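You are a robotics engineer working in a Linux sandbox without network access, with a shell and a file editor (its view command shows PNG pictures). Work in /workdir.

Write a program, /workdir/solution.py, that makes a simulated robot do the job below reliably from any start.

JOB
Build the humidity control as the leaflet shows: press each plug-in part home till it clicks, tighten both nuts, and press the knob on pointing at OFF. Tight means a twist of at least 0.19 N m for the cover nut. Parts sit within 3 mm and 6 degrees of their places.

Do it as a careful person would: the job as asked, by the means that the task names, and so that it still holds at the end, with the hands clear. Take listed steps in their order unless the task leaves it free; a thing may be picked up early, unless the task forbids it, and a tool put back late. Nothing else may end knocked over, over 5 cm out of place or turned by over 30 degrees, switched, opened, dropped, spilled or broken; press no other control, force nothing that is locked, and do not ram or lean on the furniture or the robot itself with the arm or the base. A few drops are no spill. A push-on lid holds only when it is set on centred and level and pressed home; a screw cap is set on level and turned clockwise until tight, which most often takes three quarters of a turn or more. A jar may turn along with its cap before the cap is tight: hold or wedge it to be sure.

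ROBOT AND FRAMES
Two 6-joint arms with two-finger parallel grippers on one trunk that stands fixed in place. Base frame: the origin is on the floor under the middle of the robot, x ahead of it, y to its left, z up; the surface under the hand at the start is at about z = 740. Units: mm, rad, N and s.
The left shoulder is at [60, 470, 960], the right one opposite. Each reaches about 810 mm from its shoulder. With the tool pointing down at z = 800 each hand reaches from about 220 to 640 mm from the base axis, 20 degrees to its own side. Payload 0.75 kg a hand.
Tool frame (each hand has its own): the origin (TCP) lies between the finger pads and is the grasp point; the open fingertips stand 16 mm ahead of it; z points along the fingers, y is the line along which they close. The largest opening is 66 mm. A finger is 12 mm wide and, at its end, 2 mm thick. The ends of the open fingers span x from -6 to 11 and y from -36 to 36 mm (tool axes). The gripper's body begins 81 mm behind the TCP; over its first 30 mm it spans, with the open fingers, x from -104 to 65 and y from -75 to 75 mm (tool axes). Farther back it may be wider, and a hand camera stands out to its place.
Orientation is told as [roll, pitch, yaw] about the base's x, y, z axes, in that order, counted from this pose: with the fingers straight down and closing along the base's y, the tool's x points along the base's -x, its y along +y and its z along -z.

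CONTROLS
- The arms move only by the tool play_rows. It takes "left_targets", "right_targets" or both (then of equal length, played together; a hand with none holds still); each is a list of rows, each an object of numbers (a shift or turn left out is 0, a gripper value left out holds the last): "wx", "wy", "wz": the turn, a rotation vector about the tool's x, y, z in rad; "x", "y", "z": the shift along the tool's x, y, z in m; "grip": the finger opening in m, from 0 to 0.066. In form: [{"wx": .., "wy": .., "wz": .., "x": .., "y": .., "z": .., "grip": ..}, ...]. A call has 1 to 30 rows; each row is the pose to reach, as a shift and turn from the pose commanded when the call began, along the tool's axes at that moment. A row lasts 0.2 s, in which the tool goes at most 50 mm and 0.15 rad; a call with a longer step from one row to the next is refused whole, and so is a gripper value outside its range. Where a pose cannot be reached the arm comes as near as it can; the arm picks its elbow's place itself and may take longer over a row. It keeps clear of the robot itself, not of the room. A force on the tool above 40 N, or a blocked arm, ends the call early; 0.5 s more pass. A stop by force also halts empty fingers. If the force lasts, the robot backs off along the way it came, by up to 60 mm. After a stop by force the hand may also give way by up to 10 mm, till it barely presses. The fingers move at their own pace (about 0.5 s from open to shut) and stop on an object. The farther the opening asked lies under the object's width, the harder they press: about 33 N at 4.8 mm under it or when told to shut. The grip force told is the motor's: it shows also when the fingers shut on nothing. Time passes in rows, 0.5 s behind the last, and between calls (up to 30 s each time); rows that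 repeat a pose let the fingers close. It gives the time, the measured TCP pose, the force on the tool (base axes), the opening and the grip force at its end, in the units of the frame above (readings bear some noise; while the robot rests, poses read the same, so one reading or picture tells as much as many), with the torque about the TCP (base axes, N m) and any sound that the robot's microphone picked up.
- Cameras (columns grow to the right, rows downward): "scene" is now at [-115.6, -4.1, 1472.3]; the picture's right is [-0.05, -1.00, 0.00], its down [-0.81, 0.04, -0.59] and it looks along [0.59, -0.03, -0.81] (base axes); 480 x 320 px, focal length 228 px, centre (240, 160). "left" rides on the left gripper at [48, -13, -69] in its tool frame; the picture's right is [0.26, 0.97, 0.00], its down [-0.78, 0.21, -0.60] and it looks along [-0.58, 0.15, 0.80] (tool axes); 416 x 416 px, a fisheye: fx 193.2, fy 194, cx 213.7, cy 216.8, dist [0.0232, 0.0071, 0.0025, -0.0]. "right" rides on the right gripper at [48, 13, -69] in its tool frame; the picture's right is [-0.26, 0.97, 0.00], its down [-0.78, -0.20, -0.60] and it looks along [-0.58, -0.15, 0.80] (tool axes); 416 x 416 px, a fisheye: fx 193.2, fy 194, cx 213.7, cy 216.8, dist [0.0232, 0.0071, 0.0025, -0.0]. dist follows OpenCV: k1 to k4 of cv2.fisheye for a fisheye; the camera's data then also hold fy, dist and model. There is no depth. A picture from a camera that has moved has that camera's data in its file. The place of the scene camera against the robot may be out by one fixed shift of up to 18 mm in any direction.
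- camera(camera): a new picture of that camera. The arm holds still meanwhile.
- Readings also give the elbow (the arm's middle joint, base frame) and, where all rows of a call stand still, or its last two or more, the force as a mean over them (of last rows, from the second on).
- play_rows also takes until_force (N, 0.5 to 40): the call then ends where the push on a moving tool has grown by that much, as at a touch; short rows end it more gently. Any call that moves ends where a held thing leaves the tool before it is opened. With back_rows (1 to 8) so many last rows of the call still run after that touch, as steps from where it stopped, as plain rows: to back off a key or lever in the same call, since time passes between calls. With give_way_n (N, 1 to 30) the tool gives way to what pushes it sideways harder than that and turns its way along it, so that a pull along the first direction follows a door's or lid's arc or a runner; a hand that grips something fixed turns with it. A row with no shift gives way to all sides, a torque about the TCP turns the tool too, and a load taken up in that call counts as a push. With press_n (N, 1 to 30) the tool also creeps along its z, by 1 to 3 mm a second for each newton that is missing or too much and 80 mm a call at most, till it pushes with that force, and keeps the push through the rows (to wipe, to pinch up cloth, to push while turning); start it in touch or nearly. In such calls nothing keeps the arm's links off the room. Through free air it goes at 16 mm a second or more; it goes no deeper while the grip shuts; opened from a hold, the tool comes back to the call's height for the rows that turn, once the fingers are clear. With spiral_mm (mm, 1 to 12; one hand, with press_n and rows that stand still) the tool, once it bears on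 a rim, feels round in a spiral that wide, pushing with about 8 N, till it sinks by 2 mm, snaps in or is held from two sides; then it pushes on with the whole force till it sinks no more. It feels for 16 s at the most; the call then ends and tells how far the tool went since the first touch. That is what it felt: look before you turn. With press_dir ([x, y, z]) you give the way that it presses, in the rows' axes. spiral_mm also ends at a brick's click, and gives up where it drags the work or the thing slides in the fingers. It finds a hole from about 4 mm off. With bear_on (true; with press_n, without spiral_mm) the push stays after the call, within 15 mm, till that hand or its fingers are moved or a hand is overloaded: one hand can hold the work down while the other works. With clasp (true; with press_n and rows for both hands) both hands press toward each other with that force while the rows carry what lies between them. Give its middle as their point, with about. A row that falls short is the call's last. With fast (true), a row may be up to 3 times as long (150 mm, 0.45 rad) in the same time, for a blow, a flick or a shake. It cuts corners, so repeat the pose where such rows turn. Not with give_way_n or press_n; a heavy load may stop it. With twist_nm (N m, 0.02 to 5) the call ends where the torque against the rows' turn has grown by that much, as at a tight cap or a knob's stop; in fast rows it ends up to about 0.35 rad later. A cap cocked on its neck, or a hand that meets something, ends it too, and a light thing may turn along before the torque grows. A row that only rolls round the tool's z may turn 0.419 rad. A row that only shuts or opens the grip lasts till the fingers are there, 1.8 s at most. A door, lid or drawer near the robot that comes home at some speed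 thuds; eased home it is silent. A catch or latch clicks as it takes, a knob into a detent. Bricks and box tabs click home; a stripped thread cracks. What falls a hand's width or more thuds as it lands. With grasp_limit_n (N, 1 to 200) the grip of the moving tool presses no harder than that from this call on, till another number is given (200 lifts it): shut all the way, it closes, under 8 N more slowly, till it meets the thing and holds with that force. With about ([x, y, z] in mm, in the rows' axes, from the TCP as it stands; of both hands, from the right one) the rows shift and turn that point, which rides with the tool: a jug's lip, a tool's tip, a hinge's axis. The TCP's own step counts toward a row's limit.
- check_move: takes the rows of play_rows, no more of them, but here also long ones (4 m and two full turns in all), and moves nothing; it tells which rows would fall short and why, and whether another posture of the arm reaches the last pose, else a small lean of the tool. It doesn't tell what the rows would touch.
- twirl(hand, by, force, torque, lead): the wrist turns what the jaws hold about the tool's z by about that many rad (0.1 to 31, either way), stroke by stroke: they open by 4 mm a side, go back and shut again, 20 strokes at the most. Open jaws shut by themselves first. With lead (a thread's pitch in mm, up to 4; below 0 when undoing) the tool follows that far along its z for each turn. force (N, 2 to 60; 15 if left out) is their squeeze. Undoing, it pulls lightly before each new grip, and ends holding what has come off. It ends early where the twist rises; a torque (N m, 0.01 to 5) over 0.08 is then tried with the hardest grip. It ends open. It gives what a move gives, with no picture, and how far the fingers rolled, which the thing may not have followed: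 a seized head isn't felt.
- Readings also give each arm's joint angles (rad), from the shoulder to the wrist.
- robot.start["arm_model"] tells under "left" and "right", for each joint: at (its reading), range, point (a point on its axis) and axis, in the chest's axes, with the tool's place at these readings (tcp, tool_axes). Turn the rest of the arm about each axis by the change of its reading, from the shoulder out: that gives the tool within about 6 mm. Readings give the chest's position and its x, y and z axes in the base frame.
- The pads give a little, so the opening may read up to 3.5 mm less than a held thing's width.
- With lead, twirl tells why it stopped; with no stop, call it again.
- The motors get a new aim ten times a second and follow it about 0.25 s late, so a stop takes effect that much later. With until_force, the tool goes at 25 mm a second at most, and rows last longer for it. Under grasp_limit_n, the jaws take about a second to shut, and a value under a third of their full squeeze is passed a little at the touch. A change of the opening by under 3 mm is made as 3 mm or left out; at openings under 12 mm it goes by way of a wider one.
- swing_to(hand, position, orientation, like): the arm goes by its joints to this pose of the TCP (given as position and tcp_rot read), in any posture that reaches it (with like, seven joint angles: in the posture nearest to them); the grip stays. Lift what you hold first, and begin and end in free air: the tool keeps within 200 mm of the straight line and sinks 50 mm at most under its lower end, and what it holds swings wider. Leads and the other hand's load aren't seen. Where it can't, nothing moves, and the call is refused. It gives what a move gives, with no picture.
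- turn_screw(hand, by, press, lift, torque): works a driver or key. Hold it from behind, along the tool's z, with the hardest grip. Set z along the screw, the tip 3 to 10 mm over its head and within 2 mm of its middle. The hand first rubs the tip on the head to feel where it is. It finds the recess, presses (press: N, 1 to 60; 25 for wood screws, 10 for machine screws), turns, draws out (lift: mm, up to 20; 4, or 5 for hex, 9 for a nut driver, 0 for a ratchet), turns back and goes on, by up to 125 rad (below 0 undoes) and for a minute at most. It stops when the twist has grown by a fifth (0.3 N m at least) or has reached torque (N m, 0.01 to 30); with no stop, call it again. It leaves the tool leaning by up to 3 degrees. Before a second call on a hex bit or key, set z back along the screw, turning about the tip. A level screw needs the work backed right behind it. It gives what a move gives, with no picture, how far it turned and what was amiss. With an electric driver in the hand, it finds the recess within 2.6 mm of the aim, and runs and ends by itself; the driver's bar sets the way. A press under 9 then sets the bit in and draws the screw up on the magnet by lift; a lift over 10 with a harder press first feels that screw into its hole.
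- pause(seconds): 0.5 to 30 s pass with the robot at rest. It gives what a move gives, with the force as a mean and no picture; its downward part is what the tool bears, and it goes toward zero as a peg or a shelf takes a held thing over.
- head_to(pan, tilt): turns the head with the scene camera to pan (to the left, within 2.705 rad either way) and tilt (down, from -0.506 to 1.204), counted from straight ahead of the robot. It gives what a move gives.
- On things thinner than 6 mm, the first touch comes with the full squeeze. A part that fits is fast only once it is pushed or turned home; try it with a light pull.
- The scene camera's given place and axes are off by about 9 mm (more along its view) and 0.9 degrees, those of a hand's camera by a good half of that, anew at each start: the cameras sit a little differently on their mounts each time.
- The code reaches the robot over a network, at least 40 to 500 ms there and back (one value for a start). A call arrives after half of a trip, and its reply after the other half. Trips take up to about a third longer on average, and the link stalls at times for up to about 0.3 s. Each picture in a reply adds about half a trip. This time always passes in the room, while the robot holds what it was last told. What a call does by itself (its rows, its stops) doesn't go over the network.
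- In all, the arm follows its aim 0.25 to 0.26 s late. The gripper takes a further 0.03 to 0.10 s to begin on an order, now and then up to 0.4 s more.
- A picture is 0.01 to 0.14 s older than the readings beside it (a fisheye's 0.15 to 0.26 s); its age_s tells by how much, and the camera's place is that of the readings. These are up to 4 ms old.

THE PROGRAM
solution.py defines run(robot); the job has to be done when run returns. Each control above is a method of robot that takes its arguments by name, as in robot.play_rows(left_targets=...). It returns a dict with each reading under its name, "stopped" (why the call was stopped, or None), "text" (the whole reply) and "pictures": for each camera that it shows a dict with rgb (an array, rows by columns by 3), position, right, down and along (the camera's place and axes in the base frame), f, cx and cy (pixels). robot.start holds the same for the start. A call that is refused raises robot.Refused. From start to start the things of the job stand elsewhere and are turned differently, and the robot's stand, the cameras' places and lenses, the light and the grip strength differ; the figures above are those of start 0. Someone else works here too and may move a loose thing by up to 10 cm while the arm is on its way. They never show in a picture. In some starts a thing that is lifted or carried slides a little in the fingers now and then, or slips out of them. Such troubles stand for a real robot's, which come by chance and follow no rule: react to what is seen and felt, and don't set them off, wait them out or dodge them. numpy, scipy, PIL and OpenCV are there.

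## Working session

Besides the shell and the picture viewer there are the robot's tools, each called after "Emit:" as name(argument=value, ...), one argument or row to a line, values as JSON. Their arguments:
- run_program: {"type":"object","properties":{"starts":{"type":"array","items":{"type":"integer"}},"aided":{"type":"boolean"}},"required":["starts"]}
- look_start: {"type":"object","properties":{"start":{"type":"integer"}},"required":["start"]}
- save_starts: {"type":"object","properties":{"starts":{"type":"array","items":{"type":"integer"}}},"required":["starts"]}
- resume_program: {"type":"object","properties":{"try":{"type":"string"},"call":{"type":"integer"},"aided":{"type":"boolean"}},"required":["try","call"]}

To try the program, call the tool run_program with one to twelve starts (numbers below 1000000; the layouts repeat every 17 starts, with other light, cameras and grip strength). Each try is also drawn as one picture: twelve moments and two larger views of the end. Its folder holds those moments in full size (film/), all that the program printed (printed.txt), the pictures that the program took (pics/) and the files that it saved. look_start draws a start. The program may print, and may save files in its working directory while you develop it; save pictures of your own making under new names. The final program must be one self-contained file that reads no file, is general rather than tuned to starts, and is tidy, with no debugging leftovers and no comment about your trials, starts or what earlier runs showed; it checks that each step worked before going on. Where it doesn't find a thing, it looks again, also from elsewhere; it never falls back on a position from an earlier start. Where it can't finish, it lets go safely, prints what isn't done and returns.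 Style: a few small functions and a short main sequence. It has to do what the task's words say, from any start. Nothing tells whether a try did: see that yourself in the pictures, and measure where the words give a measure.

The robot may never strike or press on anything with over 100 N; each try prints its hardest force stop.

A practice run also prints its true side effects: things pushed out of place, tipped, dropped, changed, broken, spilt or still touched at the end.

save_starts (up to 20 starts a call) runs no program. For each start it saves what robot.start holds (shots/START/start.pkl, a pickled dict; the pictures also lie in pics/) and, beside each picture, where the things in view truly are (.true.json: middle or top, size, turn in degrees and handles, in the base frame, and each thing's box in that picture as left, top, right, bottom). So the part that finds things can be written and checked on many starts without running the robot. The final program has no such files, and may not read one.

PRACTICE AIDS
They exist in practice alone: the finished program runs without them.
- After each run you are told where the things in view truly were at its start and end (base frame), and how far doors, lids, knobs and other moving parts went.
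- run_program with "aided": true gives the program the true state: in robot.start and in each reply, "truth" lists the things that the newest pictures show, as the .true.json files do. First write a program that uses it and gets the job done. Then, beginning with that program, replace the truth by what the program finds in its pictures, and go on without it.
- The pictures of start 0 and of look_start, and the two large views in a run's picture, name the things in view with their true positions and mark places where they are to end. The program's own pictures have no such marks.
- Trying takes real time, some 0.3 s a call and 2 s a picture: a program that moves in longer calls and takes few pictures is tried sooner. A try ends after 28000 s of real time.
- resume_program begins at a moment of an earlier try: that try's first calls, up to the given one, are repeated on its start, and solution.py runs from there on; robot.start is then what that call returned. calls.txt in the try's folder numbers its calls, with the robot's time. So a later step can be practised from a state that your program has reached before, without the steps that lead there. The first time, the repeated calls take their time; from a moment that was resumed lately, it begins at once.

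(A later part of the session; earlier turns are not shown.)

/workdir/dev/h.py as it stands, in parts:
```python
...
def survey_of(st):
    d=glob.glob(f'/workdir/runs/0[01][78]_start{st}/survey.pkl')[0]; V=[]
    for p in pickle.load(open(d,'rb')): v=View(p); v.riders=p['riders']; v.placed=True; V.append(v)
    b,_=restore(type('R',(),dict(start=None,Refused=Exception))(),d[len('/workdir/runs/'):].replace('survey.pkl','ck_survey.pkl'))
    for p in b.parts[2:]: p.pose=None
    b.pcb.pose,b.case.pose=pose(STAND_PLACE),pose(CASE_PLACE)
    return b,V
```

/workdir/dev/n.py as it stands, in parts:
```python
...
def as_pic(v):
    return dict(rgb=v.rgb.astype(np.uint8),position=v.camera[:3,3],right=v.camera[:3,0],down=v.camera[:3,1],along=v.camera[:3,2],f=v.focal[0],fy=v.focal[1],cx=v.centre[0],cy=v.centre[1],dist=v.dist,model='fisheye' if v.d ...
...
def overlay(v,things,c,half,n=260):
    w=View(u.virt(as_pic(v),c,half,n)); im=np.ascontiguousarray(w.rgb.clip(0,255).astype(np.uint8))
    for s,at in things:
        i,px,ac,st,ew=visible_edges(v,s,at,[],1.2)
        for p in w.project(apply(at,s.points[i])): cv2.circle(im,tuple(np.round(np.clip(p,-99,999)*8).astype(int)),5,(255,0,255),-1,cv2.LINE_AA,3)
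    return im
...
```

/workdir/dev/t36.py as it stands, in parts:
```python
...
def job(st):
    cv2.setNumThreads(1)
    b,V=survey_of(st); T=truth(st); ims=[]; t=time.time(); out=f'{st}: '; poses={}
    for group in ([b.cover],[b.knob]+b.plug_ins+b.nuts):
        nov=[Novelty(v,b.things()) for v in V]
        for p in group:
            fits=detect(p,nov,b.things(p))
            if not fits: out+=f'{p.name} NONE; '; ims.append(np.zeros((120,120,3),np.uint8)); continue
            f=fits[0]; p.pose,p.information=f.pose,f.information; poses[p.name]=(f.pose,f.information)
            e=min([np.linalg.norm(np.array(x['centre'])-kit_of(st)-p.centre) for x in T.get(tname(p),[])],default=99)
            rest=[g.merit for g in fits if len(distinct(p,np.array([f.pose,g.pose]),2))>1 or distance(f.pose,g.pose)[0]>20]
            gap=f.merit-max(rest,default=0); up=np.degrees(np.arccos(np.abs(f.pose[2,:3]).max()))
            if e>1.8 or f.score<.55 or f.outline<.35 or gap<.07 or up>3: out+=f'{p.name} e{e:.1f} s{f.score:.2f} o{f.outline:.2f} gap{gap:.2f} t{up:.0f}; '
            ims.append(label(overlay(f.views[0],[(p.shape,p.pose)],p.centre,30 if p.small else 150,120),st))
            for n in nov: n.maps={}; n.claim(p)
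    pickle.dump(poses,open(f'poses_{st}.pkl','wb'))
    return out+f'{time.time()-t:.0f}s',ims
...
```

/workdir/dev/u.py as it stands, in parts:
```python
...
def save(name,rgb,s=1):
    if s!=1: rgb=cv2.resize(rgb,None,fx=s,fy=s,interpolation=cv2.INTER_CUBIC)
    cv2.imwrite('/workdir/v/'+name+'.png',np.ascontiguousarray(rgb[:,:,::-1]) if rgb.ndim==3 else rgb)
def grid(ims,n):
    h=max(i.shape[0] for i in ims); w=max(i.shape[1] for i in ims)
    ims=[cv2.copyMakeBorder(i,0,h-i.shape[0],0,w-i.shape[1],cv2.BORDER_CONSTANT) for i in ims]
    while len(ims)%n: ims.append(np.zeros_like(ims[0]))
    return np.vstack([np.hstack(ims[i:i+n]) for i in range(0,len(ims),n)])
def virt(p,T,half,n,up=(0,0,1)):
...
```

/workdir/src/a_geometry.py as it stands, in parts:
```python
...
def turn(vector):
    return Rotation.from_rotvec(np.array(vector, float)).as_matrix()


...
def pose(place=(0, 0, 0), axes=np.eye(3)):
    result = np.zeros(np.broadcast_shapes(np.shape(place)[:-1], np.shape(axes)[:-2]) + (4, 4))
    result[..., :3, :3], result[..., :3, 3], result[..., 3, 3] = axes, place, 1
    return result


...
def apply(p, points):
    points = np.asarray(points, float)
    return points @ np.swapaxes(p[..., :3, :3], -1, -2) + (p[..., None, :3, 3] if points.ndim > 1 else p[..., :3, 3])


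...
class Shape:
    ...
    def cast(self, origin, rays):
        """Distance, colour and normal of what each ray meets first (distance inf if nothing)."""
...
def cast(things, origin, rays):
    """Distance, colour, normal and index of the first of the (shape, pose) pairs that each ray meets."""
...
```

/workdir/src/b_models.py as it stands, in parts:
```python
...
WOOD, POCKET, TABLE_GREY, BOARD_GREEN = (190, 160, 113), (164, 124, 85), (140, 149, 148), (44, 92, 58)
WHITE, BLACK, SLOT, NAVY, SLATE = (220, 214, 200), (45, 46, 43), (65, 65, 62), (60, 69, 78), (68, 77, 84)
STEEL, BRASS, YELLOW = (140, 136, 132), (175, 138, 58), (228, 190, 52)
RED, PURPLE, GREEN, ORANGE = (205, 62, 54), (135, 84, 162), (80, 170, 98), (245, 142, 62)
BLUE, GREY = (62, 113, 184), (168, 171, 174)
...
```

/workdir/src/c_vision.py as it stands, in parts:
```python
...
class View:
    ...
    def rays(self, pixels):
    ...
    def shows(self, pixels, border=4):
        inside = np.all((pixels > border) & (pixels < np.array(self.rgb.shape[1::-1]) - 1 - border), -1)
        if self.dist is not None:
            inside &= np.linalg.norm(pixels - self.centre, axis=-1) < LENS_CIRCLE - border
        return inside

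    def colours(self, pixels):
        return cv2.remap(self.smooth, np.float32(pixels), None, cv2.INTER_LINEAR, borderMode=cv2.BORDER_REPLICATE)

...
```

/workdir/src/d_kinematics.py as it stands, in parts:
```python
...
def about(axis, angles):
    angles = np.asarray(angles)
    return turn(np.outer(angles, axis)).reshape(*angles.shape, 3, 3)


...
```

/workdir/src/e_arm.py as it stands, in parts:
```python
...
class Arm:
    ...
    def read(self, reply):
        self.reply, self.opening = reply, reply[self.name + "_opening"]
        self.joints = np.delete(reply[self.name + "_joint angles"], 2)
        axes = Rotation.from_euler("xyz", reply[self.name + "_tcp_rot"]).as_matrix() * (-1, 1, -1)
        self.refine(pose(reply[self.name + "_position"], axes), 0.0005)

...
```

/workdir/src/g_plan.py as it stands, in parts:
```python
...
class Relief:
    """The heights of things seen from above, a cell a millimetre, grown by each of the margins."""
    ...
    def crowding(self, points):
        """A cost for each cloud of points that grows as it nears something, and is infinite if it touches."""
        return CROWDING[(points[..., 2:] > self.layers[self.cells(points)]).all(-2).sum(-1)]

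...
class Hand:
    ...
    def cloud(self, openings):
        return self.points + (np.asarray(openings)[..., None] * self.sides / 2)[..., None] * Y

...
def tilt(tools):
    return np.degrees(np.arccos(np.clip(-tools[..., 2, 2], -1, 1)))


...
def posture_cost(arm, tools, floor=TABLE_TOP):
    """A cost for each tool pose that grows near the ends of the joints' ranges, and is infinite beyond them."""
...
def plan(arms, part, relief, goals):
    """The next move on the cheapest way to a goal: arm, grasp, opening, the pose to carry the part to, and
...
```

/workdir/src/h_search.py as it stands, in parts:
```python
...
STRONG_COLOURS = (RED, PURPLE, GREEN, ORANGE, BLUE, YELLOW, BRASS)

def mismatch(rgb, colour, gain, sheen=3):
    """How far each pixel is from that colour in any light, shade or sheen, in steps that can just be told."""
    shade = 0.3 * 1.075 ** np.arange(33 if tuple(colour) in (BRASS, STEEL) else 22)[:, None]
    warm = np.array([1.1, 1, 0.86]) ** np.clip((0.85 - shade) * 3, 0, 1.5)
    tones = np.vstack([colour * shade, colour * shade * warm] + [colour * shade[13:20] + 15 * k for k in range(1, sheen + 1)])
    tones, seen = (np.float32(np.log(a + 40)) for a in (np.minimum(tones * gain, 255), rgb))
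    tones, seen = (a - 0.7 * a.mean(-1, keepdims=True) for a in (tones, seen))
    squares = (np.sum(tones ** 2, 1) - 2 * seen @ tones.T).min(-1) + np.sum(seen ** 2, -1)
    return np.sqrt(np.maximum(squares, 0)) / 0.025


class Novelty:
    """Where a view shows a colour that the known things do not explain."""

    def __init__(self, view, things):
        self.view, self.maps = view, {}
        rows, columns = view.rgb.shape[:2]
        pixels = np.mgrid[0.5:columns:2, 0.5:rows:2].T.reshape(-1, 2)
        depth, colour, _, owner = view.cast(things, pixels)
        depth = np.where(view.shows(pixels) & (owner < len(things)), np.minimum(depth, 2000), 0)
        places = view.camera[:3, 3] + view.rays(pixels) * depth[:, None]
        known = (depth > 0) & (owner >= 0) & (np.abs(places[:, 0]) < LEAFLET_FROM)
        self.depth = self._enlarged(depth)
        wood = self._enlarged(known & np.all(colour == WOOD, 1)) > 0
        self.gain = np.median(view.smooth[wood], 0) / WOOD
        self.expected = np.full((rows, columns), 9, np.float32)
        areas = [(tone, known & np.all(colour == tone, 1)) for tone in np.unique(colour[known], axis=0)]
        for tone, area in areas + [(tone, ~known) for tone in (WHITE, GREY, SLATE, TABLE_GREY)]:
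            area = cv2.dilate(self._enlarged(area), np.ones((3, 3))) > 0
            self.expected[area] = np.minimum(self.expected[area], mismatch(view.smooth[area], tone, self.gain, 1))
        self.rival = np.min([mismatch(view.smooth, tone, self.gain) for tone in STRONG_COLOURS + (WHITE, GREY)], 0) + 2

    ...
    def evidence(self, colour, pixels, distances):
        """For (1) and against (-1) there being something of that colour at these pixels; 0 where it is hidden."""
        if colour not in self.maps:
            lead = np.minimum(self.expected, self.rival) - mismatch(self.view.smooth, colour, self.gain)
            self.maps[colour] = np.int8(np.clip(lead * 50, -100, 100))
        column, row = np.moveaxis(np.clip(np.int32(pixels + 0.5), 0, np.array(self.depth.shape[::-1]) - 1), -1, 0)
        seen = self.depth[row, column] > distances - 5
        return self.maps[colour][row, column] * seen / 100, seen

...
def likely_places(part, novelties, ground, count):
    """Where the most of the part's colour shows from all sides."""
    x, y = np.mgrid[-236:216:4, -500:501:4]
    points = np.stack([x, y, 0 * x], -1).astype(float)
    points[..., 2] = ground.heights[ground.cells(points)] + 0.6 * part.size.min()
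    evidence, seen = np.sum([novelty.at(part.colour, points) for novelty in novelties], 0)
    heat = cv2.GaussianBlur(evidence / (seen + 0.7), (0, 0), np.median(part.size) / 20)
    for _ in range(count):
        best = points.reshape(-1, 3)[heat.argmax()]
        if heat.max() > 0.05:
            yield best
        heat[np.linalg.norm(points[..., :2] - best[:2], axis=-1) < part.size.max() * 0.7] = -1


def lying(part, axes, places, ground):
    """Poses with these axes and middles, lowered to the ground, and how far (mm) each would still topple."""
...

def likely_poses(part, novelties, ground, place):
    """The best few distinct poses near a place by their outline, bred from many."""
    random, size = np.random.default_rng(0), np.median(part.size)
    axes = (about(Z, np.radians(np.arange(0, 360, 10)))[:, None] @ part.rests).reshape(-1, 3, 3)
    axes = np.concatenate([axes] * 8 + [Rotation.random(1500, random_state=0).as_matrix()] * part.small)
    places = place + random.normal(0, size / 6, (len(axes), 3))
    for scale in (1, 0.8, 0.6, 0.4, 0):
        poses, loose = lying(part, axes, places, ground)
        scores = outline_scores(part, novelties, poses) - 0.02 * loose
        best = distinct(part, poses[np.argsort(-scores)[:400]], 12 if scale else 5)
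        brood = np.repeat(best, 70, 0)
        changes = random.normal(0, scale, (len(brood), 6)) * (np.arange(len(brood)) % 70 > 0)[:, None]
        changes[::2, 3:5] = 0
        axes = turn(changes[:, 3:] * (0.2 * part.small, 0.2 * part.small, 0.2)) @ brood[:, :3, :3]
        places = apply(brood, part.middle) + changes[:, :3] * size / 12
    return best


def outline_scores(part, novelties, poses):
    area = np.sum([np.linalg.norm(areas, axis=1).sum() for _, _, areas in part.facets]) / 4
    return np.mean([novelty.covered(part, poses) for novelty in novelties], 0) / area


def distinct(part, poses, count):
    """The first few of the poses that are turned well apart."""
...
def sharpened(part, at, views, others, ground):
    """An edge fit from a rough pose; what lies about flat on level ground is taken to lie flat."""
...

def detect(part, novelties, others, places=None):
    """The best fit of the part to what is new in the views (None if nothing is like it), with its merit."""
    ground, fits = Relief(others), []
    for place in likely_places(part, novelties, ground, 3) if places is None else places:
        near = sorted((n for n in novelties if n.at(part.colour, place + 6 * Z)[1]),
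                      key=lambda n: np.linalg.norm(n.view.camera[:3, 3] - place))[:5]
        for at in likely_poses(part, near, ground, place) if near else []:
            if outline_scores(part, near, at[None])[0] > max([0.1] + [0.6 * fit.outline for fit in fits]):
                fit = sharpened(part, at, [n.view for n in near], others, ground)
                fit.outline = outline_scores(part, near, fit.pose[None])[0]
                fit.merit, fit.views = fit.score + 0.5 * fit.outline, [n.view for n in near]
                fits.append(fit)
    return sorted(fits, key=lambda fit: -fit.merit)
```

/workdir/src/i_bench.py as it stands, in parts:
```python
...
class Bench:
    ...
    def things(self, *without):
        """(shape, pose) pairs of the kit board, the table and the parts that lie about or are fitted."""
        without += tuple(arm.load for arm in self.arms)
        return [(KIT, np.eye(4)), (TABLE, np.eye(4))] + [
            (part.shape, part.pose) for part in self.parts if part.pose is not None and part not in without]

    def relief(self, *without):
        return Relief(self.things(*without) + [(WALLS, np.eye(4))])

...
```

View /workdir/v/a.png

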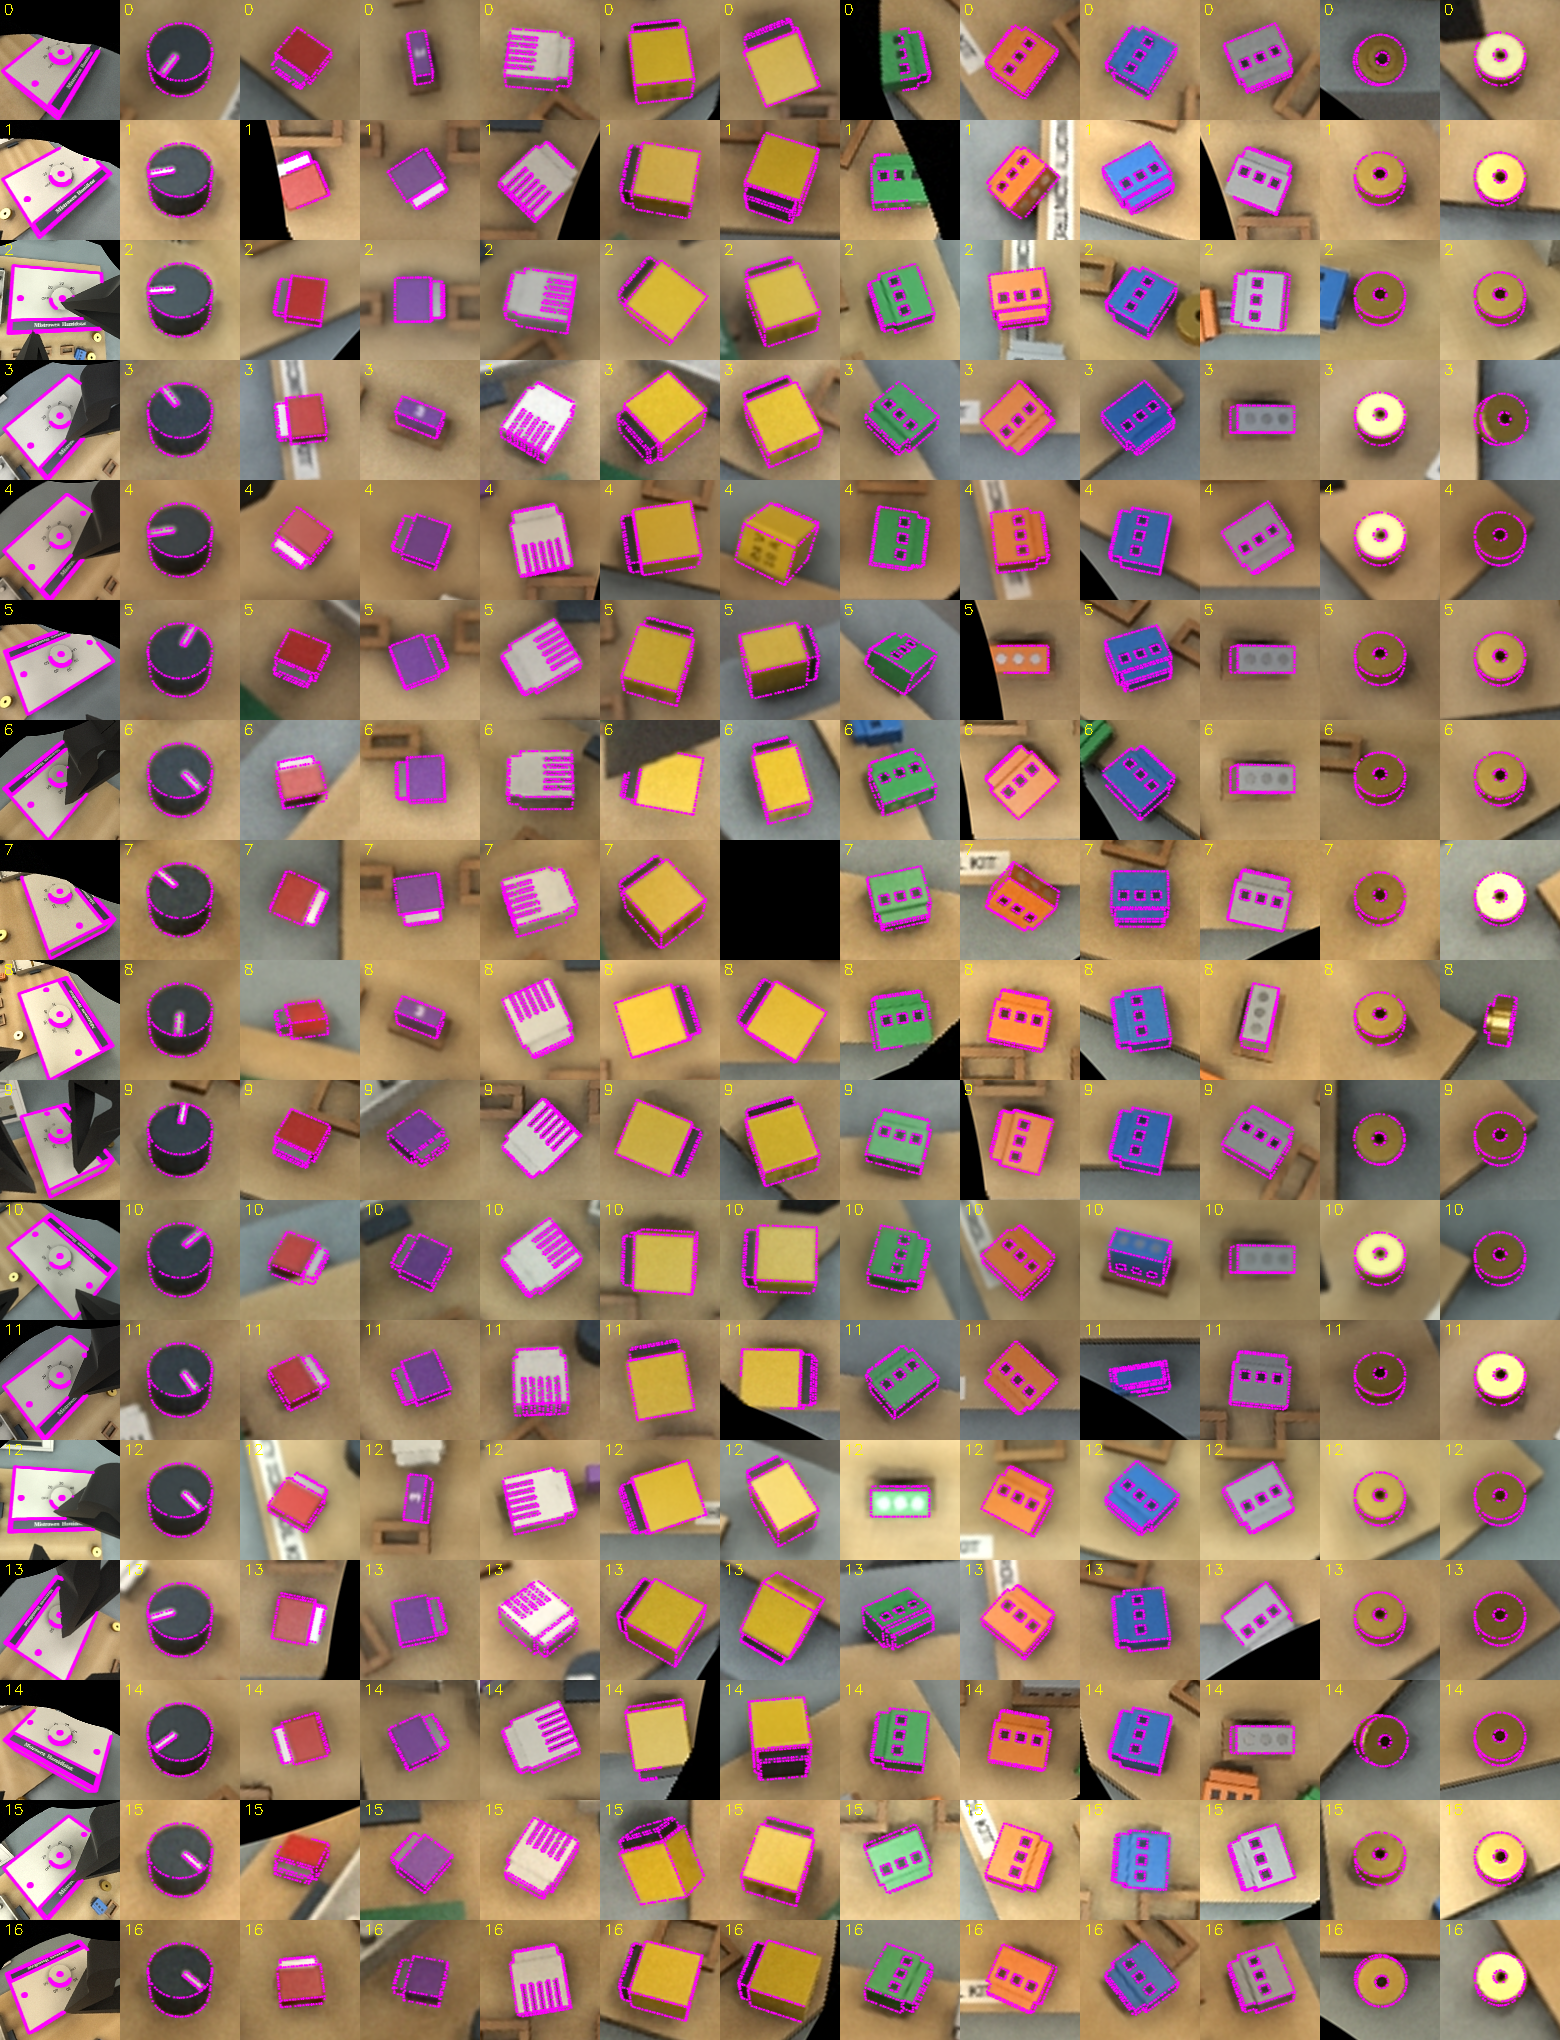

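```bash
cd /workdir/dev; cat > t37.py <<'E'
from h import *
from scipy.optimize import minimize
D={}
for st in range(0,17):
    b,V=survey_of(st); P=pickle.load(open(f'poses_{st}.pkl','rb'))
    for p in b.parts:
        if p.name in P: p.pose=P[p.name][0]
    for v in V[::2]:
        px=np.mgrid[0:416:3,0:416:3].T.reshape(-1,2).astype(float); px=px[v.shows(px,6)]; th=b.things()
        d,c,n,o=v.cast(th,px); ok=(o>=0)&(o<len(th))&(d<420); pl=v.camera[:3,3]+v.rays(px)*np.minimum(d,1e4)[:,None]; ok&=np.abs(pl[:,0])<205; ok&=np.abs(pl[:,1])<480
        rgb=v.colours(px[:,None])[:,0]; gain=np.median(rgb[ok&np.all(c==WOOD,1)],0)/WOOD
        sel=np.flatnonzero(ok&((o>3)|(np.arange(len(o))%25==0)))
        for off in((1.5,0),(-1.5,0),(0,1.5),(0,-1.5)): sel=sel[np.all(v.cast(th,px[sel]+off)[1]==c[sel],1)]
        for t in np.unique(c[sel],axis=0):
            m=sel[np.all(c[sel]==t,1)][:60]; D.setdefault(tuple(t.astype(int)),[]).append((rgb[m],gain))
pickle.dump(D,open('colours.pkl','wb'))
E
cat > t38.py <<'E'
from h import *
from scipy.optimize import minimize
D=pickle.load(open('colours.pkl','rb')); names={v:k for k,v in vars(N).items() if isinstance(v,tuple) and len(v)==3 and k.isupper() and all(isinstance(a,int) for a in v)}
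for c,rows in D.items():
    f=lambda col:np.concatenate([mismatch(r,col,g) for r,g in rows])
    m=f(c); w=np.concatenate([mismatch(r,WOOD,g,1) for r,g in rows])
    best=minimize(lambda x:np.minimum(f(x),5).mean(),np.array(c,float),method='Nelder-Mead',options=dict(maxfev=60,initial_simplex=np.array(c)+np.vstack([np.zeros(3),np.eye(3)*8])))
    print(names.get(c,c),c,len(m),'own',np.percentile(m,(50,75,90)).round(1),'wood',np.percentile(w,(10,25,50)).round(1),'median',np.median(np.vstack([r/g for r,g in rows]),0).round(),'best',best.x.round(),np.percentile(f(best.x),(50,75,90)).round(1))
E
python t37.py; python t38.py
```

```text
BOARD_GREEN (np.int64(44), np.int64(92), np.int64(58)) 792 own [1.1 1.6 2.3] wood [12.5 14.3 15.7] median [44. 91. 59.] best [44. 94. 59.] [1.  1.4 2.4]
BLACK (np.int64(45), np.int64(46), np.int64(43)) 714 own [3.3 5.1 7.8] wood [2.2 3.5 4.9] median [50. 45. 35.] best [55. 50. 40.] [1.4 2.9 5.5]
NAVY (np.int64(60), np.int64(69), np.int64(78)) 2546 own [1.3 2.2 3.7] wood [ 9.8 10.6 11.4] median [66. 74. 79.] best [63. 72. 76.] [0.7 1.3 3.5]
SLATE (np.int64(68), np.int64(77), np.int64(84)) 2063 own [1.  2.2 3.7] wood [ 5.   6.4 10.4] median [65. 74. 78.] best [82. 90. 94.] [0.9 1.7 2.5]
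GREEN (np.int64(80), np.int64(170), np.int64(98)) 1063 own [1.7 3.  4.2] wood [11.1 13.1 14.7] median [ 91. 171. 106.] best [ 85. 166.  98.] [1.6 2.6 3.8]
PURPLE (np.int64(135), np.int64(84), np.int64(162)) 967 own [0.8 1.3 2.7] wood [13.8 16.3 18.3] median [133.  86. 161.] best [136.  86. 165.] [0.8 1.3 2.7]
STEEL (np.int64(140), np.int64(136), np.int64(132)) 250 own [1.2 2.2 4. ] wood [5.7 7.1 8.6] median [134. 128. 123.] best [140. 136. 132.] [1.2 2.2 4. ]
TABLE_GREY (np.int64(140), np.int64(149), np.int64(148)) 5423 own [0.4 0.6 0.8] wood [10.3 10.6 10.8] median [135. 144. 142.] best [135. 145. 143.] [0.4 0.5 0.8]
POCKET (np.int64(164), np.int64(124), np.int64(85)) 306 own [0.8 1.4 2.1] wood [1.3 1.5 1.9] median [156. 117.  79.] best [171. 127.  82.] [0.7 0.9 1.5]
GREY (np.int64(168), np.int64(171), np.int64(174)) 1214 own [0.8 1.3 1.8] wood [ 4.5  8.1 10. ] median [168. 169. 168.] best [172. 174. 172.] [0.6 0.9 1.6]
BRASS (np.int64(175), np.int64(138), np.int64(58)) 1952 own [1.2 1.7 3. ] wood [3.8 5.3 6.4] median [140. 111.  52.] best [210. 170.  78.] [0.9 1.5 2.9]
WOOD (np.int64(190), np.int64(160), np.int64(113)) 7125 own [0.5 0.7 1. ] wood [0.3 0.4 0.5] median [192. 161. 114.] best [193. 161. 111.] [0.5 0.6 0.7]
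WHITE (np.int64(220), np.int64(214), np.int64(200)) 5050 own [0.7 1.1 1.6] wood [4.6 5.5 7.7] median [204. 197. 181.] best [221. 214. 194.] [0.5 0.9 1.4]
YELLOW (np.int64(228), np.int64(190), np.int64(52)) 3284 own [1.3 2.2 4.1] wood [ 7.5 12.  15.8] median [228. 190.  54.] best [231. 190.  50.] [1.2 1.9 4.4]
ORANGE (np.int64(245), np.int64(142), np.int64(62)) 1279 own [2.4 4.  5.6] wood [4.3 6.5 9.3] median [223. 133.  62.] best [234. 131.  61.] [2.1 3.7 5.1]
RED (np.int64(205), np.int64(62), np.int64(54)) 741 own [1.4 2.9 5.1] wood [ 9.3 11.2 14. ] median [199.  71.  62.] best [197.  63.  54.] [1.3 2.6 4.5]
BLUE (np.int64(62), np.int64(113), np.int64(184)) 1749 own [1.1 1.7 3.7] wood [20.1 25.  28. ] median [ 70. 121. 187.] best [ 49.  93. 152.] [1.  1.4 3.5]
SLOT (np.int64(65), np.int64(65), np.int64(62)) 41 own [ 6.   8.7 12. ] wood [4.1 7.7 9.7] median [56. 68. 80.] best [59. 80. 59.] [ 7.   9.5 13. ]
```

```bash
cd /workdir; python - <<'E'
s=open('/workdir/src/h_search.py').read()
s=s.replace("+ (WHITE, GREY)], 0) + 2","+ (WHITE, GREY)], 0) + 3.5").replace("shade[13:20] + 15 * k","shade[9:20] + 15 * k")
open('/workdir/src/h_search.py','w').write(s)
s=open('/workdir/src/b_models.py').read()
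s=s.replace("(245, 142, 62)","(236, 134, 61)").replace("(45, 46, 43)","(52, 49, 42)").replace("(60, 69, 78), (68, 77, 84)","(63, 72, 77), (72, 81, 86)")
open('/workdir/src/b_models.py','w').write(s)
E
cd dev; export OMP_NUM_THREADS=1 OPENBLAS_NUM_THREADS=1; timeout 570 python t36.py 6 7 8 10 11 13 15 4
```

```text
6: first relay e0.7 s0.74 o0.70 gap0.06 t0; second relay e0.6 s0.83 o0.40 gap0.05 t0; left nut e0.6 s0.78 o0.71 gap0.00 t0; 61s
7: red fuse e0.4 s0.69 o0.82 gap0.04 t0; second relay NONE; orange plug e0.7 s0.78 o0.86 gap0.24 t37; 56s
8: red fuse e1.9 s0.69 o0.50 gap0.10 t33; second relay e1.1 s0.54 o0.70 gap0.01 t37; right nut e0.5 s0.75 o0.53 gap0.07 t31; 53s
10: knob e0.3 s0.83 o0.58 gap0.05 t0; 53s
11: knob e0.4 s0.83 o0.73 gap0.02 t0; first relay e0.8 s0.78 o0.71 gap0.06 t0; blue plug e0.4 s0.75 o0.80 gap0.05 t0; 51s
13: knob e0.2 s0.80 o0.62 gap0.04 t0; red fuse e1.2 s0.75 o0.82 gap1.17 t8; first relay e0.6 s0.83 o0.75 gap0.02 t30; green plug e0.7 s0.69 o0.94 gap0.28 t26; left nut e0.8 s0.69 o0.99 gap0.06 t0; 48s
15: red fuse e1.2 s0.71 o0.32 gap0.18 t0; first relay e1.3 s0.80 o0.86 gap0.12 t37; left nut e0.6 s0.74 o0.97 gap0.01 t0; 50s
4: second relay e2.2 s0.78 o0.57 gap0.13 t27; orange plug e0.8 s0.78 o1.03 gap0.05 t0; left nut e0.5 s0.69 o0.86 gap0.05 t0; 50s
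```

```bash
cd /workdir/dev; cat > t39.py <<'E'
from h import *
from t36 import tname
ims=[]
for st,name,c in[(7,'second relay',(-149,408,5)),(8,'second relay',None),(8,'right nut',(-166,-391,0)),(15,'red fuse',None)]:
    b,V=survey_of(st); P=pickle.load(open(f'poses_{st}.pkl','rb')); p=[q for q in b.parts if q.name==name][0]; b.cover.pose=P['cover'][0]
    c=np.array(c if c else apply(P[name][0],p.middle),float); print(c)
    V=sorted(V,key=lambda v:np.linalg.norm(v.camera[:3,3]-c))[:5]
    for v in V:
        n=Novelty(v,b.things()); n.at(p.colour,c[None]); q=as_pic(v)
        ims.append(overlay(v,[(p.shape,P[name][0])] if name in P else [],c,40,150)); q['rgb']=np.dstack([np.uint8(n.maps[p.colour].astype(int)+128)*(n.depth>0)]*3); ims.append(u.virt(q,c,40,150)['rgb'])
save('a',grid(ims,10))
E
python t39.py
```

```text
[-149.  408.    5.]
[-56.46 222.65  10.16]
[-166. -391.    0.]
[136.84  53.14   4.18]
```

View /workdir/v/a.png

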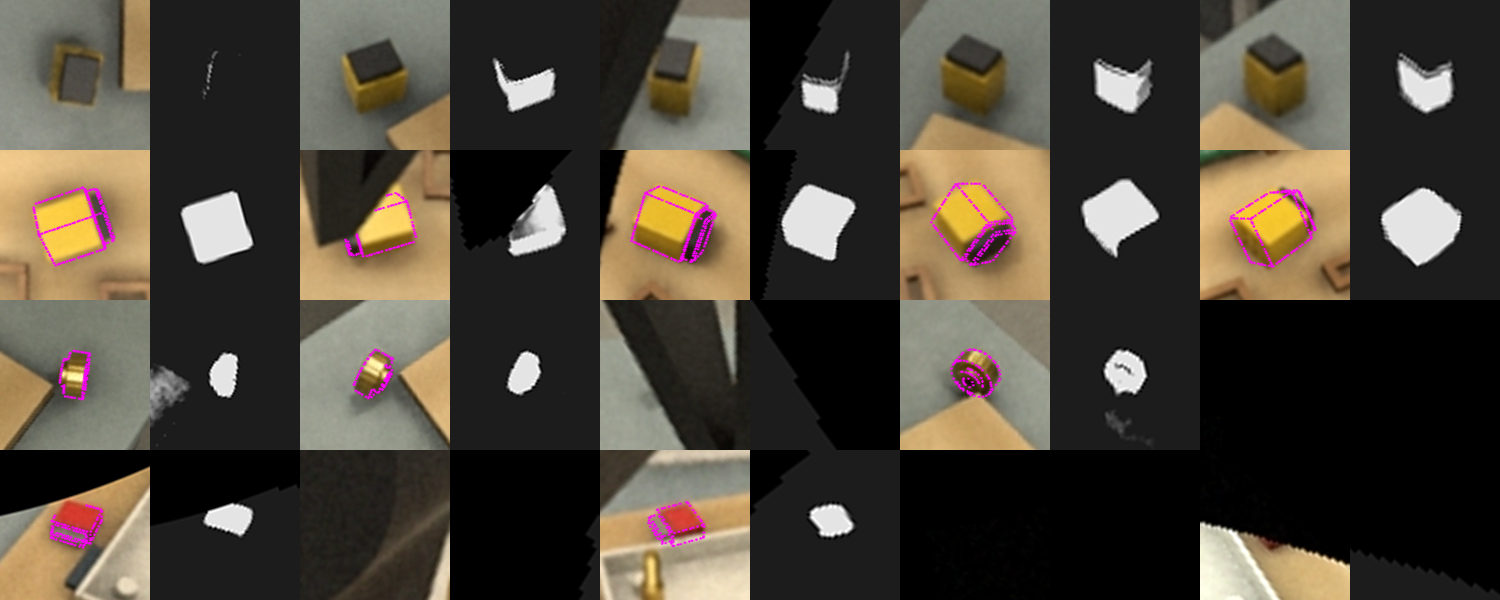

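```bash
cd /workdir; python - <<'E'
s=open('/workdir/src/h_search.py').read()
a=s.index("def likely_poses"); b=s.index("def outline_scores")
s=s[:a]+'''def likely_poses(part, novelties, ground, place, flat):
    """The best few distinct poses near a place by their outline, bred from many that lie flat, or that lean."""
    random, size = np.random.default_rng(0), np.median(part.size)
    axes = np.tile((about(Z, np.radians(np.arange(0, 360, 10)))[:, None] @ part.rests).reshape(-1, 3, 3), (10, 1, 1))
    axes = axes if flat else Rotation.random(2000, random_state=0).as_matrix()
    places = place + random.normal(0, size / 6, (len(axes), 3))
    for scale in (1, 0.8, 0.6, 0.4, 0):
        poses, loose = lying(part, axes, places, ground)
        scores = outline_scores(part, novelties, poses) - 0.03 * loose
        best = distinct(part, poses[np.argsort(-scores)], 12 if scale else 4)
        brood = np.repeat(best, 50, 0)
        changes = random.normal(0, scale, (len(brood), 6)) * (np.arange(len(brood)) % 50 > 0)[:, None]
        axes = turn(0.2 * changes[:, 3:] * (Z if flat else 1)) @ brood[:, :3, :3]
        places = apply(brood, part.middle) + changes[:, :3] * size / 12
    return list(best)


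'''+s[b:]
a=s.index("def detect")
s=s[:a]+'''def detect(part, novelties, others, places=None):
    """Fits of the part to what is new in the views, the likeliest first."""
    ground, fits, least = Relief(others), [], 0.1
    for place in likely_places(part, novelties, ground, 3) if places is None else places:
        near = sorted((n for n in novelties if n.at(part.colour, place + 6 * Z)[1]),
                      key=lambda n: np.linalg.norm(n.view.camera[:3, 3] - place))[:5]
        for flat in (True, False)[:bool(near) + (bool(near) and part.small)]:
            for at in likely_poses(part, near, ground, place, flat):
                if outline_scores(part, near, at[None])[0] > least:
                    fit = sharpened(part, at, [n.view for n in near], others, ground)
                    fit.outline = outline_scores(part, near, fit.pose[None])[0]
                    fit.merit, fit.views = fit.score + 0.5 * fit.outline + 0.05 * flat, [n.view for n in near]
                    fits, least = fits + [fit], max(least, 0.6 * fit.outline)
    return sorted(fits, key=lambda fit: -fit.merit)
'''
s=s.replace("""    evidence, seen = np.sum([novelty.at(part.colour, points) for novelty in novelties], 0)
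""","""    found = np.array([[n.at(tuple(colour), points) for colour in part.shape.colours[:1 + (not part.round)]] for n in novelties])
    evidence, seen = np.maximum(found[:, 0], np.minimum(found[:, -1], 0)).sum(0)
""").replace("part.shape.colours[:1 + (not part.round)]","part.shape.colours[:2]")
open('/workdir/src/h_search.py','w').write(s)
E
cd dev; export OMP_NUM_THREADS=1 OPENBLAS_NUM_THREADS=1; sed -i 's/up=np.degrees(np.arccos(np.abs(f.pose\[2,:3\]).max()))/up=np.degrees(np.arccos(min(1,p.face(f.pose[2,:3])@f.pose[2,:3])))/; s/distance(f.pose,g.pose)\[0\]>20\]/distance(f.pose,g.pose)[0]>20 and "nut" not in p.name and "relay" not in p.name and 0]/; s/if len(distinct(p,np.array(\[f.pose,g.pose\]),2))>1 or/if len(distinct(p,np.array([f.pose,g.pose]),2))>1 and distance(f.pose,g.pose)[0]<45 or/' t36.py; timeout 578 python t36.py
```

```text
(no output)
```

```bash
cd /workdir/dev; export OMP_NUM_THREADS=1 OPENBLAS_NUM_THREADS=1; python - <<'E' 2>&1 | grep -v "^$" | head -30 | cut -c1-150
import cProfile,pstats,t36
cProfile.run('print(t36.job(7)[0])','/tmp/p')
pstats.Stats('/tmp/p').sort_stats('cumtime').print_stats(22)
E
```

```text
7: red fuse e0.4 s0.69 o0.82 gap0.06 t0; second relay NONE; orange plug e0.8 s0.78 o0.84 gap0.24 t37; 68s
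Mon Dec 28 01:25:09 2026    /tmp/p
         6916636 function calls (6916246 primitive calls) in 68.495 seconds
   Ordered by: cumulative time
   List reduced from 465 to 22 due to restriction <22>
   ncalls  tottime  percall  cumtime  percall filename:lineno(function)
        1    0.000    0.000   68.495   68.495 {built-in method builtins.exec}
        1    0.003    0.003   68.495   68.495 <string>:1(<module>)
        1    0.005    0.005   68.491   68.491 /workdir/dev/t36.py:4(job)
       13    0.004    0.000   43.589    3.353 /workdir/src/h_search.py:162(detect)
      936    9.811    0.010   36.853    0.039 /workdir/src/h_search.py:8(mismatch)
   282651   29.167    0.000   29.167    0.000 {method 'reduce' of 'numpy.ufunc' objects}
       28    0.563    0.020   24.422    0.872 /workdir/src/h_search.py:22(__init__)
    73808    0.046    0.000   23.585    0.000 {method 'min' of 'numpy.ndarray' objects}
     5156    2.394    0.000   20.192    0.004 /workdir/src/h_search.py:48(evidence)
       40    0.038    0.001   15.549    0.389 /workdir/src/h_search.py:77(likely_places)
      742    0.047    0.000   15.485    0.021 /workdir/src/h_search.py:57(at)
      103    0.004    0.000   14.043    0.136 /workdir/src/h_search.py:144(sharpened)
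      191    0.016    0.000   13.969    0.073 /workdir/src/c_vision.py:130(__init__)
      579    0.149    0.000   13.184    0.023 /workdir/src/c_vision.py:99(edge_evidence)
       52    0.067    0.001   13.042    0.251 /workdir/src/h_search.py:103(likely_poses)
      571    0.018    0.000   11.074    0.019 /workdir/src/h_search.py:120(outline_scores)
     2685    3.784    0.001   11.015    0.004 /workdir/src/h_search.py:60(covered)
     2851    0.527    0.000   10.906    0.004 /workdir/src/c_vision.py:58(visible_edges)
     2879    0.021    0.000   10.896    0.004 /workdir/src/c_vision.py:49(cast)
     2879    0.744    0.000   10.299    0.004 /workdir/src/a_geometry.py:189(cast)
    34546    5.401    0.000    8.938    0.000 /workdir/src/a_geometry.py:150(cast)
```

```bash
cd /workdir; python - <<'E'
s=open('/workdir/src/h_search.py').read()
a=s.index("def mismatch"); b=s.index("class Novelty")
s=s[:a]+s[b:]
s=s.replace("""        self.expected = np.full""","""        codes, index = np.unique(np.int32(view.smooth / 3) @ (1, 100, 10000), return_inverse=True)
        self.palette, self.index = 3 * (codes[:, None] // (1, 100, 10000) % 100) + 1.5, index.reshape(rows, columns)
        self.expected = np.full""")
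s=s.replace("np.minimum(self.expected[area], mismatch(view.smooth[area], tone, self.gain, 1))","np.minimum(self.expected[area], self.mismatch(tone, 1)[self.index[area]])")
s=s.replace("""        self.rival = np.min([mismatch(view.smooth, tone, self.gain) for tone in STRONG_COLOURS + (WHITE, GREY)], 0) + 3.5
""","""        rival = np.min([self.mismatch(tone) for tone in STRONG_COLOURS + (WHITE, GREY)], 0) + 3.5
        self.expected = np.minimum(self.expected, rival[self.index])

    def mismatch(self, colour, sheen=3):
        \"\"\"How far each tone of the view is from a colour in any light, shade or sheen, in steps that can just be told.\"\"\"
        shade = 0.3 * 1.075 ** np.arange(33 if tuple(colour) in (BRASS, STEEL) else 22)[:, None]
        warm = np.array([1.1, 1, 0.86]) ** np.clip((0.85 - shade) * 3, 0, 1.5)
        tones = [colour * shade, colour * shade * warm] + [colour * shade[9:20] + 15 * k for k in range(1, sheen + 1)]
        tones, seen = (np.float32(np.log(a + 40)) for a in (np.minimum(np.vstack(tones) * self.gain, 255), self.palette))
        tones, seen = (a - 0.7 * a.mean(1, keepdims=True) for a in (tones, seen))
        squares = (np.sum(tones ** 2, 1)[:, None] - 2 * tones @ seen.T).min(0) + np.sum(seen ** 2, 1)
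        return np.sqrt(np.maximum(squares, 0)) / 0.025
""")
s=s.replace("np.minimum(self.expected, self.rival) - mismatch(self.view.smooth, colour, self.gain)","self.expected - self.mismatch(colour)[self.index]")
open('/workdir/src/h_search.py','w').write(s)
E
cd dev; export OMP_NUM_THREADS=1 OPENBLAS_NUM_THREADS=1; cat > t40.py <<'E'
from h import *
b,V=survey_of(7); P=pickle.load(open('poses_7.pkl','rb'))
for p in b.parts:
    if p.name in P: p.pose=P[p.name][0]
p=b.plug_ins[4]; t=time.time(); nov=[Novelty(v,b.things()) for v in V]; print(time.time()-t)
g=Relief(b.things()); print(list(likely_places(p,nov,g,3)))
c=np.array([-149,408,5.]); print([(np.round(n.at(YELLOW,c),1).tolist(),np.round(n.at(BLACK,c),1)[0].tolist()) for n in nov])
for f in detect(p,nov,b.things(),[c]): print(f.score,f.outline,apply(f.pose,p.middle),f.pose[2,:3])
E
python t40.py
```

```text
2.111607789993286
[array([-144.  ,  404.  ,    0.99]), array([-28.  , 328.  ,  34.51])]
[([0.0, 0.0], 0.0), ([0.4, 1.0], -1.0), ([-1.0, 1.0], -0.1), ([-1.0, 1.0], 0.3), ([-1.0, 1.0], 0.9), ([-0.4, 1.0], -1.0), ([0.0, 0.0], 0.0), ([0.0, 0.0], 0.0), ([0.0, 0.0], 0.0), ([0.0, 0.0], 0.0), ([0.0, 0.0], 0.0), ([0.0, 0.0], 0.0), ([0.0, 0.0], 0.0), ([0.0, 0.0], 0.0)]
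```

```bash
cd /workdir; sed -i 's/(52, 49, 42)/(54, 52, 48)/' src/b_models.py; sed -i 's/Relief(others), \[\], 0.1/Relief(others), [], -0.15/; s/max(least, 0.6 \* fit.outline)/max(least, fit.outline - 0.3)/' src/h_search.py; cd dev; export OMP_NUM_THREADS=1 OPENBLAS_NUM_THREADS=1; python t40.py; timeout 560 python -u t36.py
```

```text
2.043517827987671
[array([-148.  ,  404.  ,    0.99]), array([-28.  , 328.  ,  34.51])]
[([0.0, 0.0], 0.0), ([0.4, 1.0], -1.0), ([-1.0, 1.0], 0.3), ([-1.0, 1.0], 0.0), ([-1.0, 1.0], 0.9), ([-0.4, 1.0], -1.0), ([0.0, 0.0], 0.0), ([0.0, 0.0], 0.0), ([0.0, 0.0], 0.0), ([0.0, 0.0], 0.0), ([0.0, 0.0], 0.0), ([0.0, 0.0], 0.0), ([0.0, 0.0], 0.0), ([0.0, 0.0], 0.0)]
0.6918666927927237 0.0525349437596538 [-149.23  408.04    5.11] [ 0. -0. -1.]
0.6904230262066273 0.05498413724713659 [-149.25  408.05    5.11] [ 0. -0. -1.]
0.6906106585595907 0.04912876439853967 [-149.22  408.05    5.16] [-0.  0. -1.]
0.6914650864142279 0.05256719883746862 [-149.22  408.04    5.12] [ 0. -0. -1.]
0.6898063801150276 0.05541333192713352 [-149.22  408.06    5.15] [-0.  0. -1.]
0.35647229775771344 0.00177861199656869 [-149.16  408.15    5.45] [ 0.  0. -1.]
0.3929780936536758 0.00018913050992197522 [-149.9   405.88    3.77] [ 0.25  0.14 -0.96]
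0.3498030382839533 -0.007937793740365384 [-149.22  408.21    5.43] [ 0. -0. -1.]
0: cover e1.1 s0.73 o0.39 gap0.37 t4; knob e0.3 s0.86 o0.59 gap0.03 t0; left nut e0.8 s0.74 o0.90 gap0.00 t0; 32s
1: cover e0.8 s0.77 o0.59 gap0.40 t5; knob e0.3 s0.86 o0.67 gap0.03 t0; orange plug e0.6 s0.83 o0.84 gap0.28 t32; 31s
2: knob e0.2 s0.84 o0.64 gap0.02 t0; 37s
3: knob e0.4 s0.83 o0.63 gap0.05 t0; sensor e1.1 s0.73 o1.11 gap0.38 t3; right nut e0.6 s0.81 o0.65 gap0.17 t32; 33s
4: second relay e2.1 s0.78 o0.55 gap0.09 t27; orange plug e0.8 s0.78 o1.03 gap0.06 t0; 33s
5: cover e1.0 s0.82 o0.60 gap0.45 t5; knob e0.5 s0.83 o0.62 gap0.06 t0; green plug e0.4 s0.70 o0.90 gap0.11 t35; 34s
6: second relay e0.6 s0.83 o0.37 gap0.07 t0; 36s
7: red fuse e0.4 s0.69 o0.82 gap0.05 t0; second relay e0.3 s0.69 o0.04 gap0.36 t0; orange plug e0.7 s0.78 o0.85 gap0.24 t38; 29s
8: red fuse e2.2 s0.71 o0.49 gap0.07 t35; right nut e0.4 s0.75 o0.50 gap0.05 t0; 31s
9: knob e0.4 s0.87 o0.64 gap0.03 t0; left nut e208.8 s0.85 o0.82 gap0.10 t0; 30s
10: 31s
11: knob e0.4 s0.83 o0.73 gap0.03 t0; blue plug e0.4 s0.75 o0.80 gap0.07 t0; 33s
12: knob e0.2 s0.86 o0.56 gap0.04 t0; second relay e0.7 s0.82 o0.50 gap0.06 t0; 33s
13: red fuse e1.1 s0.77 o0.86 gap1.25 t6; second relay e0.7 s0.83 o0.72 gap0.27 t30; green plug e1.4 s0.73 o0.85 gap0.01 t19; 28s
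14: knob e0.2 s0.87 o0.65 gap0.04 t0; right nut e0.1 s0.79 o0.75 gap0.15 t33; 32s
15: red fuse e1.1 s0.70 o0.32 gap0.08 t0; first relay e1.3 s0.80 o0.84 gap0.17 t37; 31s
16: grey plug e0.4 s0.81 o0.86 gap0.07 t0; left nut e1.4 s0.80 o0.76 gap0.15 t16; 28s
```

```bash
cd /workdir/dev; cat > t41.py <<'E'
from h import *
def load(st):
    b,V=survey_of(st); P=pickle.load(open(f'poses_{st}.pkl','rb'))
    for p in b.parts:
        if p.name in P: p.pose,p.information=P[p.name]
    for a in b.arms: a.load=None
    return b
def goals_of(b,p): return (b.pcb if p in b.plug_ins else b.case).pose@p.seat@p.twins
def job(st):
    cv2.setNumThreads(1); b=load(st); out=f'{st}: '; t=time.time()
    for p in b.parts[1:]:
        G=goals_of(b,p); s=''; worst=0
        for k in range(5):
            try: r=b.relief(p); arm,g,o,to,ok=plan(b.arms,p,r,G)
            except Setback: s+=' NONE'; worst=99; break
            c=[posture_cost(arm,(x@g)[None])[0] for x in(p.pose,to)]+[r.crowding(apply(x@g,arm.hand.cloud(o-d))) for x,d in((p.pose,0),(to,4*ok))]
            worst=max(worst,max(c[:2])/2,max(c[2:])/2.5); s+=f' {arm.name[0]}{tilt(p.pose@g):.0f}>{tilt(to@g):.0f}({",".join("%.0f"%x for x in c)})'; p.pose=to
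            if ok: break
        p.pose=G[0]
        if worst>1.01 or k>1: out+=p.name+s+'; '
        elif k: out+=p.name[:3]+'+ '
    return out+f'{time.time()-t:.0f}s'
if __name__=='__main__':
    from multiprocessing import Pool
    for o in Pool(2).imap(job,[int(a) for a in sys.argv[1:]] or range(17)): print(o)
E
export OMP_NUM_THREADS=1 OPENBLAS_NUM_THREADS=1; timeout 560 python -u t41.py
```

```text
0: red fuse l20>70(0,3,1,1); sec+ ora+ 7s
1: purple fuse l30>60(0,2,6,6); sen+ fir+ sec+ grey plug r30>61(0,2,2,6); 8s
2: red+ purple fuse l30>60(0,2,2,6); fir+ sec+ orange plug r40>51(1,1,0,inf); 7s
3: red fuse l40>50(0,1,6,0) l40>50(0,3,0,0); sen+ first relay NONE; second relay l50>40(1,0,1,0) r40>40(0,1,0,6); gre+ ora+ 9s
4: red fuse l30>61(2,inf,2,inf); purple fuse l0>0(0,0,0,0) l20>70(0,3,1,2); fir+ sec+ 7s
5: red fuse l30>30(1,0,6,2) l30>60(0,2,2,0); purple fuse l10>10(0,0,1,0) l30>60(0,2,2,6); sen+ first relay l40>50(0,1,0,0) r50>50(1,3,0,0); sec+ gre+ blue plug r40>51(0,1,1,inf); kno+ 9s
6: red fuse l10>10(0,0,6,0) l30>60(0,2,2,1); purple fuse l20>70(0,3,1,inf); sec+ orange plug r50>40(1,2,0,1); cov+ 9s
7: red fuse l30>60(0,2,6,0); purple fuse l0>0(0,0,0,0) l30>60(0,2,2,6); sensor l30>60(0,3,0,0); fir+ second relay NONE; gre+ ora+ cov+ lef+ 9s
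8: red fuse NONE; sen+ fir+ second relay r60>30(2,0,0,1); 8s
9: purple fuse l0>0(0,0,0,0) l20>70(0,3,1,2); sec+ gre+ grey plug l40>51(0,1,2,inf); 8s
10: red fuse l30>60(0,2,6,0); purple fuse l20>70(0,3,1,2); sen+ first relay l40>50(0,2,0,0); sec+ kno+ 8s
11: red fuse l30>60(1,2,6,2); purple fuse l0>0(0,0,0,0) l30>60(0,2,2,6); sen+ first relay l50>40(1,0,0,0) r60>60(2,3,0,0); sec+ gre+ blu+ 9s
12: sensor l20>70(0,3,0,0); second relay l50>40(1,1,0,6); 7s
13: red+ purple fuse l30>61(0,2,2,6); sec+ 8s
14: purple fuse l20>70(0,3,1,2); sen+ second relay l30>30(0,0,0,0) l40>50(0,1,0,0) r30>30(0,1,0,0); 8s
15: circuit board l60>60(2,3,0,0); red fuse NONE; purple fuse l20>20(0,0,1,1) r20>70(0,3,1,2); sen+ fir+ second relay l10>10(0,0,0,0) r40>50(1,1,0,0) r20>20(0,0,0,0); gre+ blu+ 9s
16: red fuse l30>60(0,2,2,1); purple fuse r20>70(0,3,1,2); fir+ second relay r60>31(2,0,0,inf); blue plug r40>51(0,1,0,inf); 6s
```

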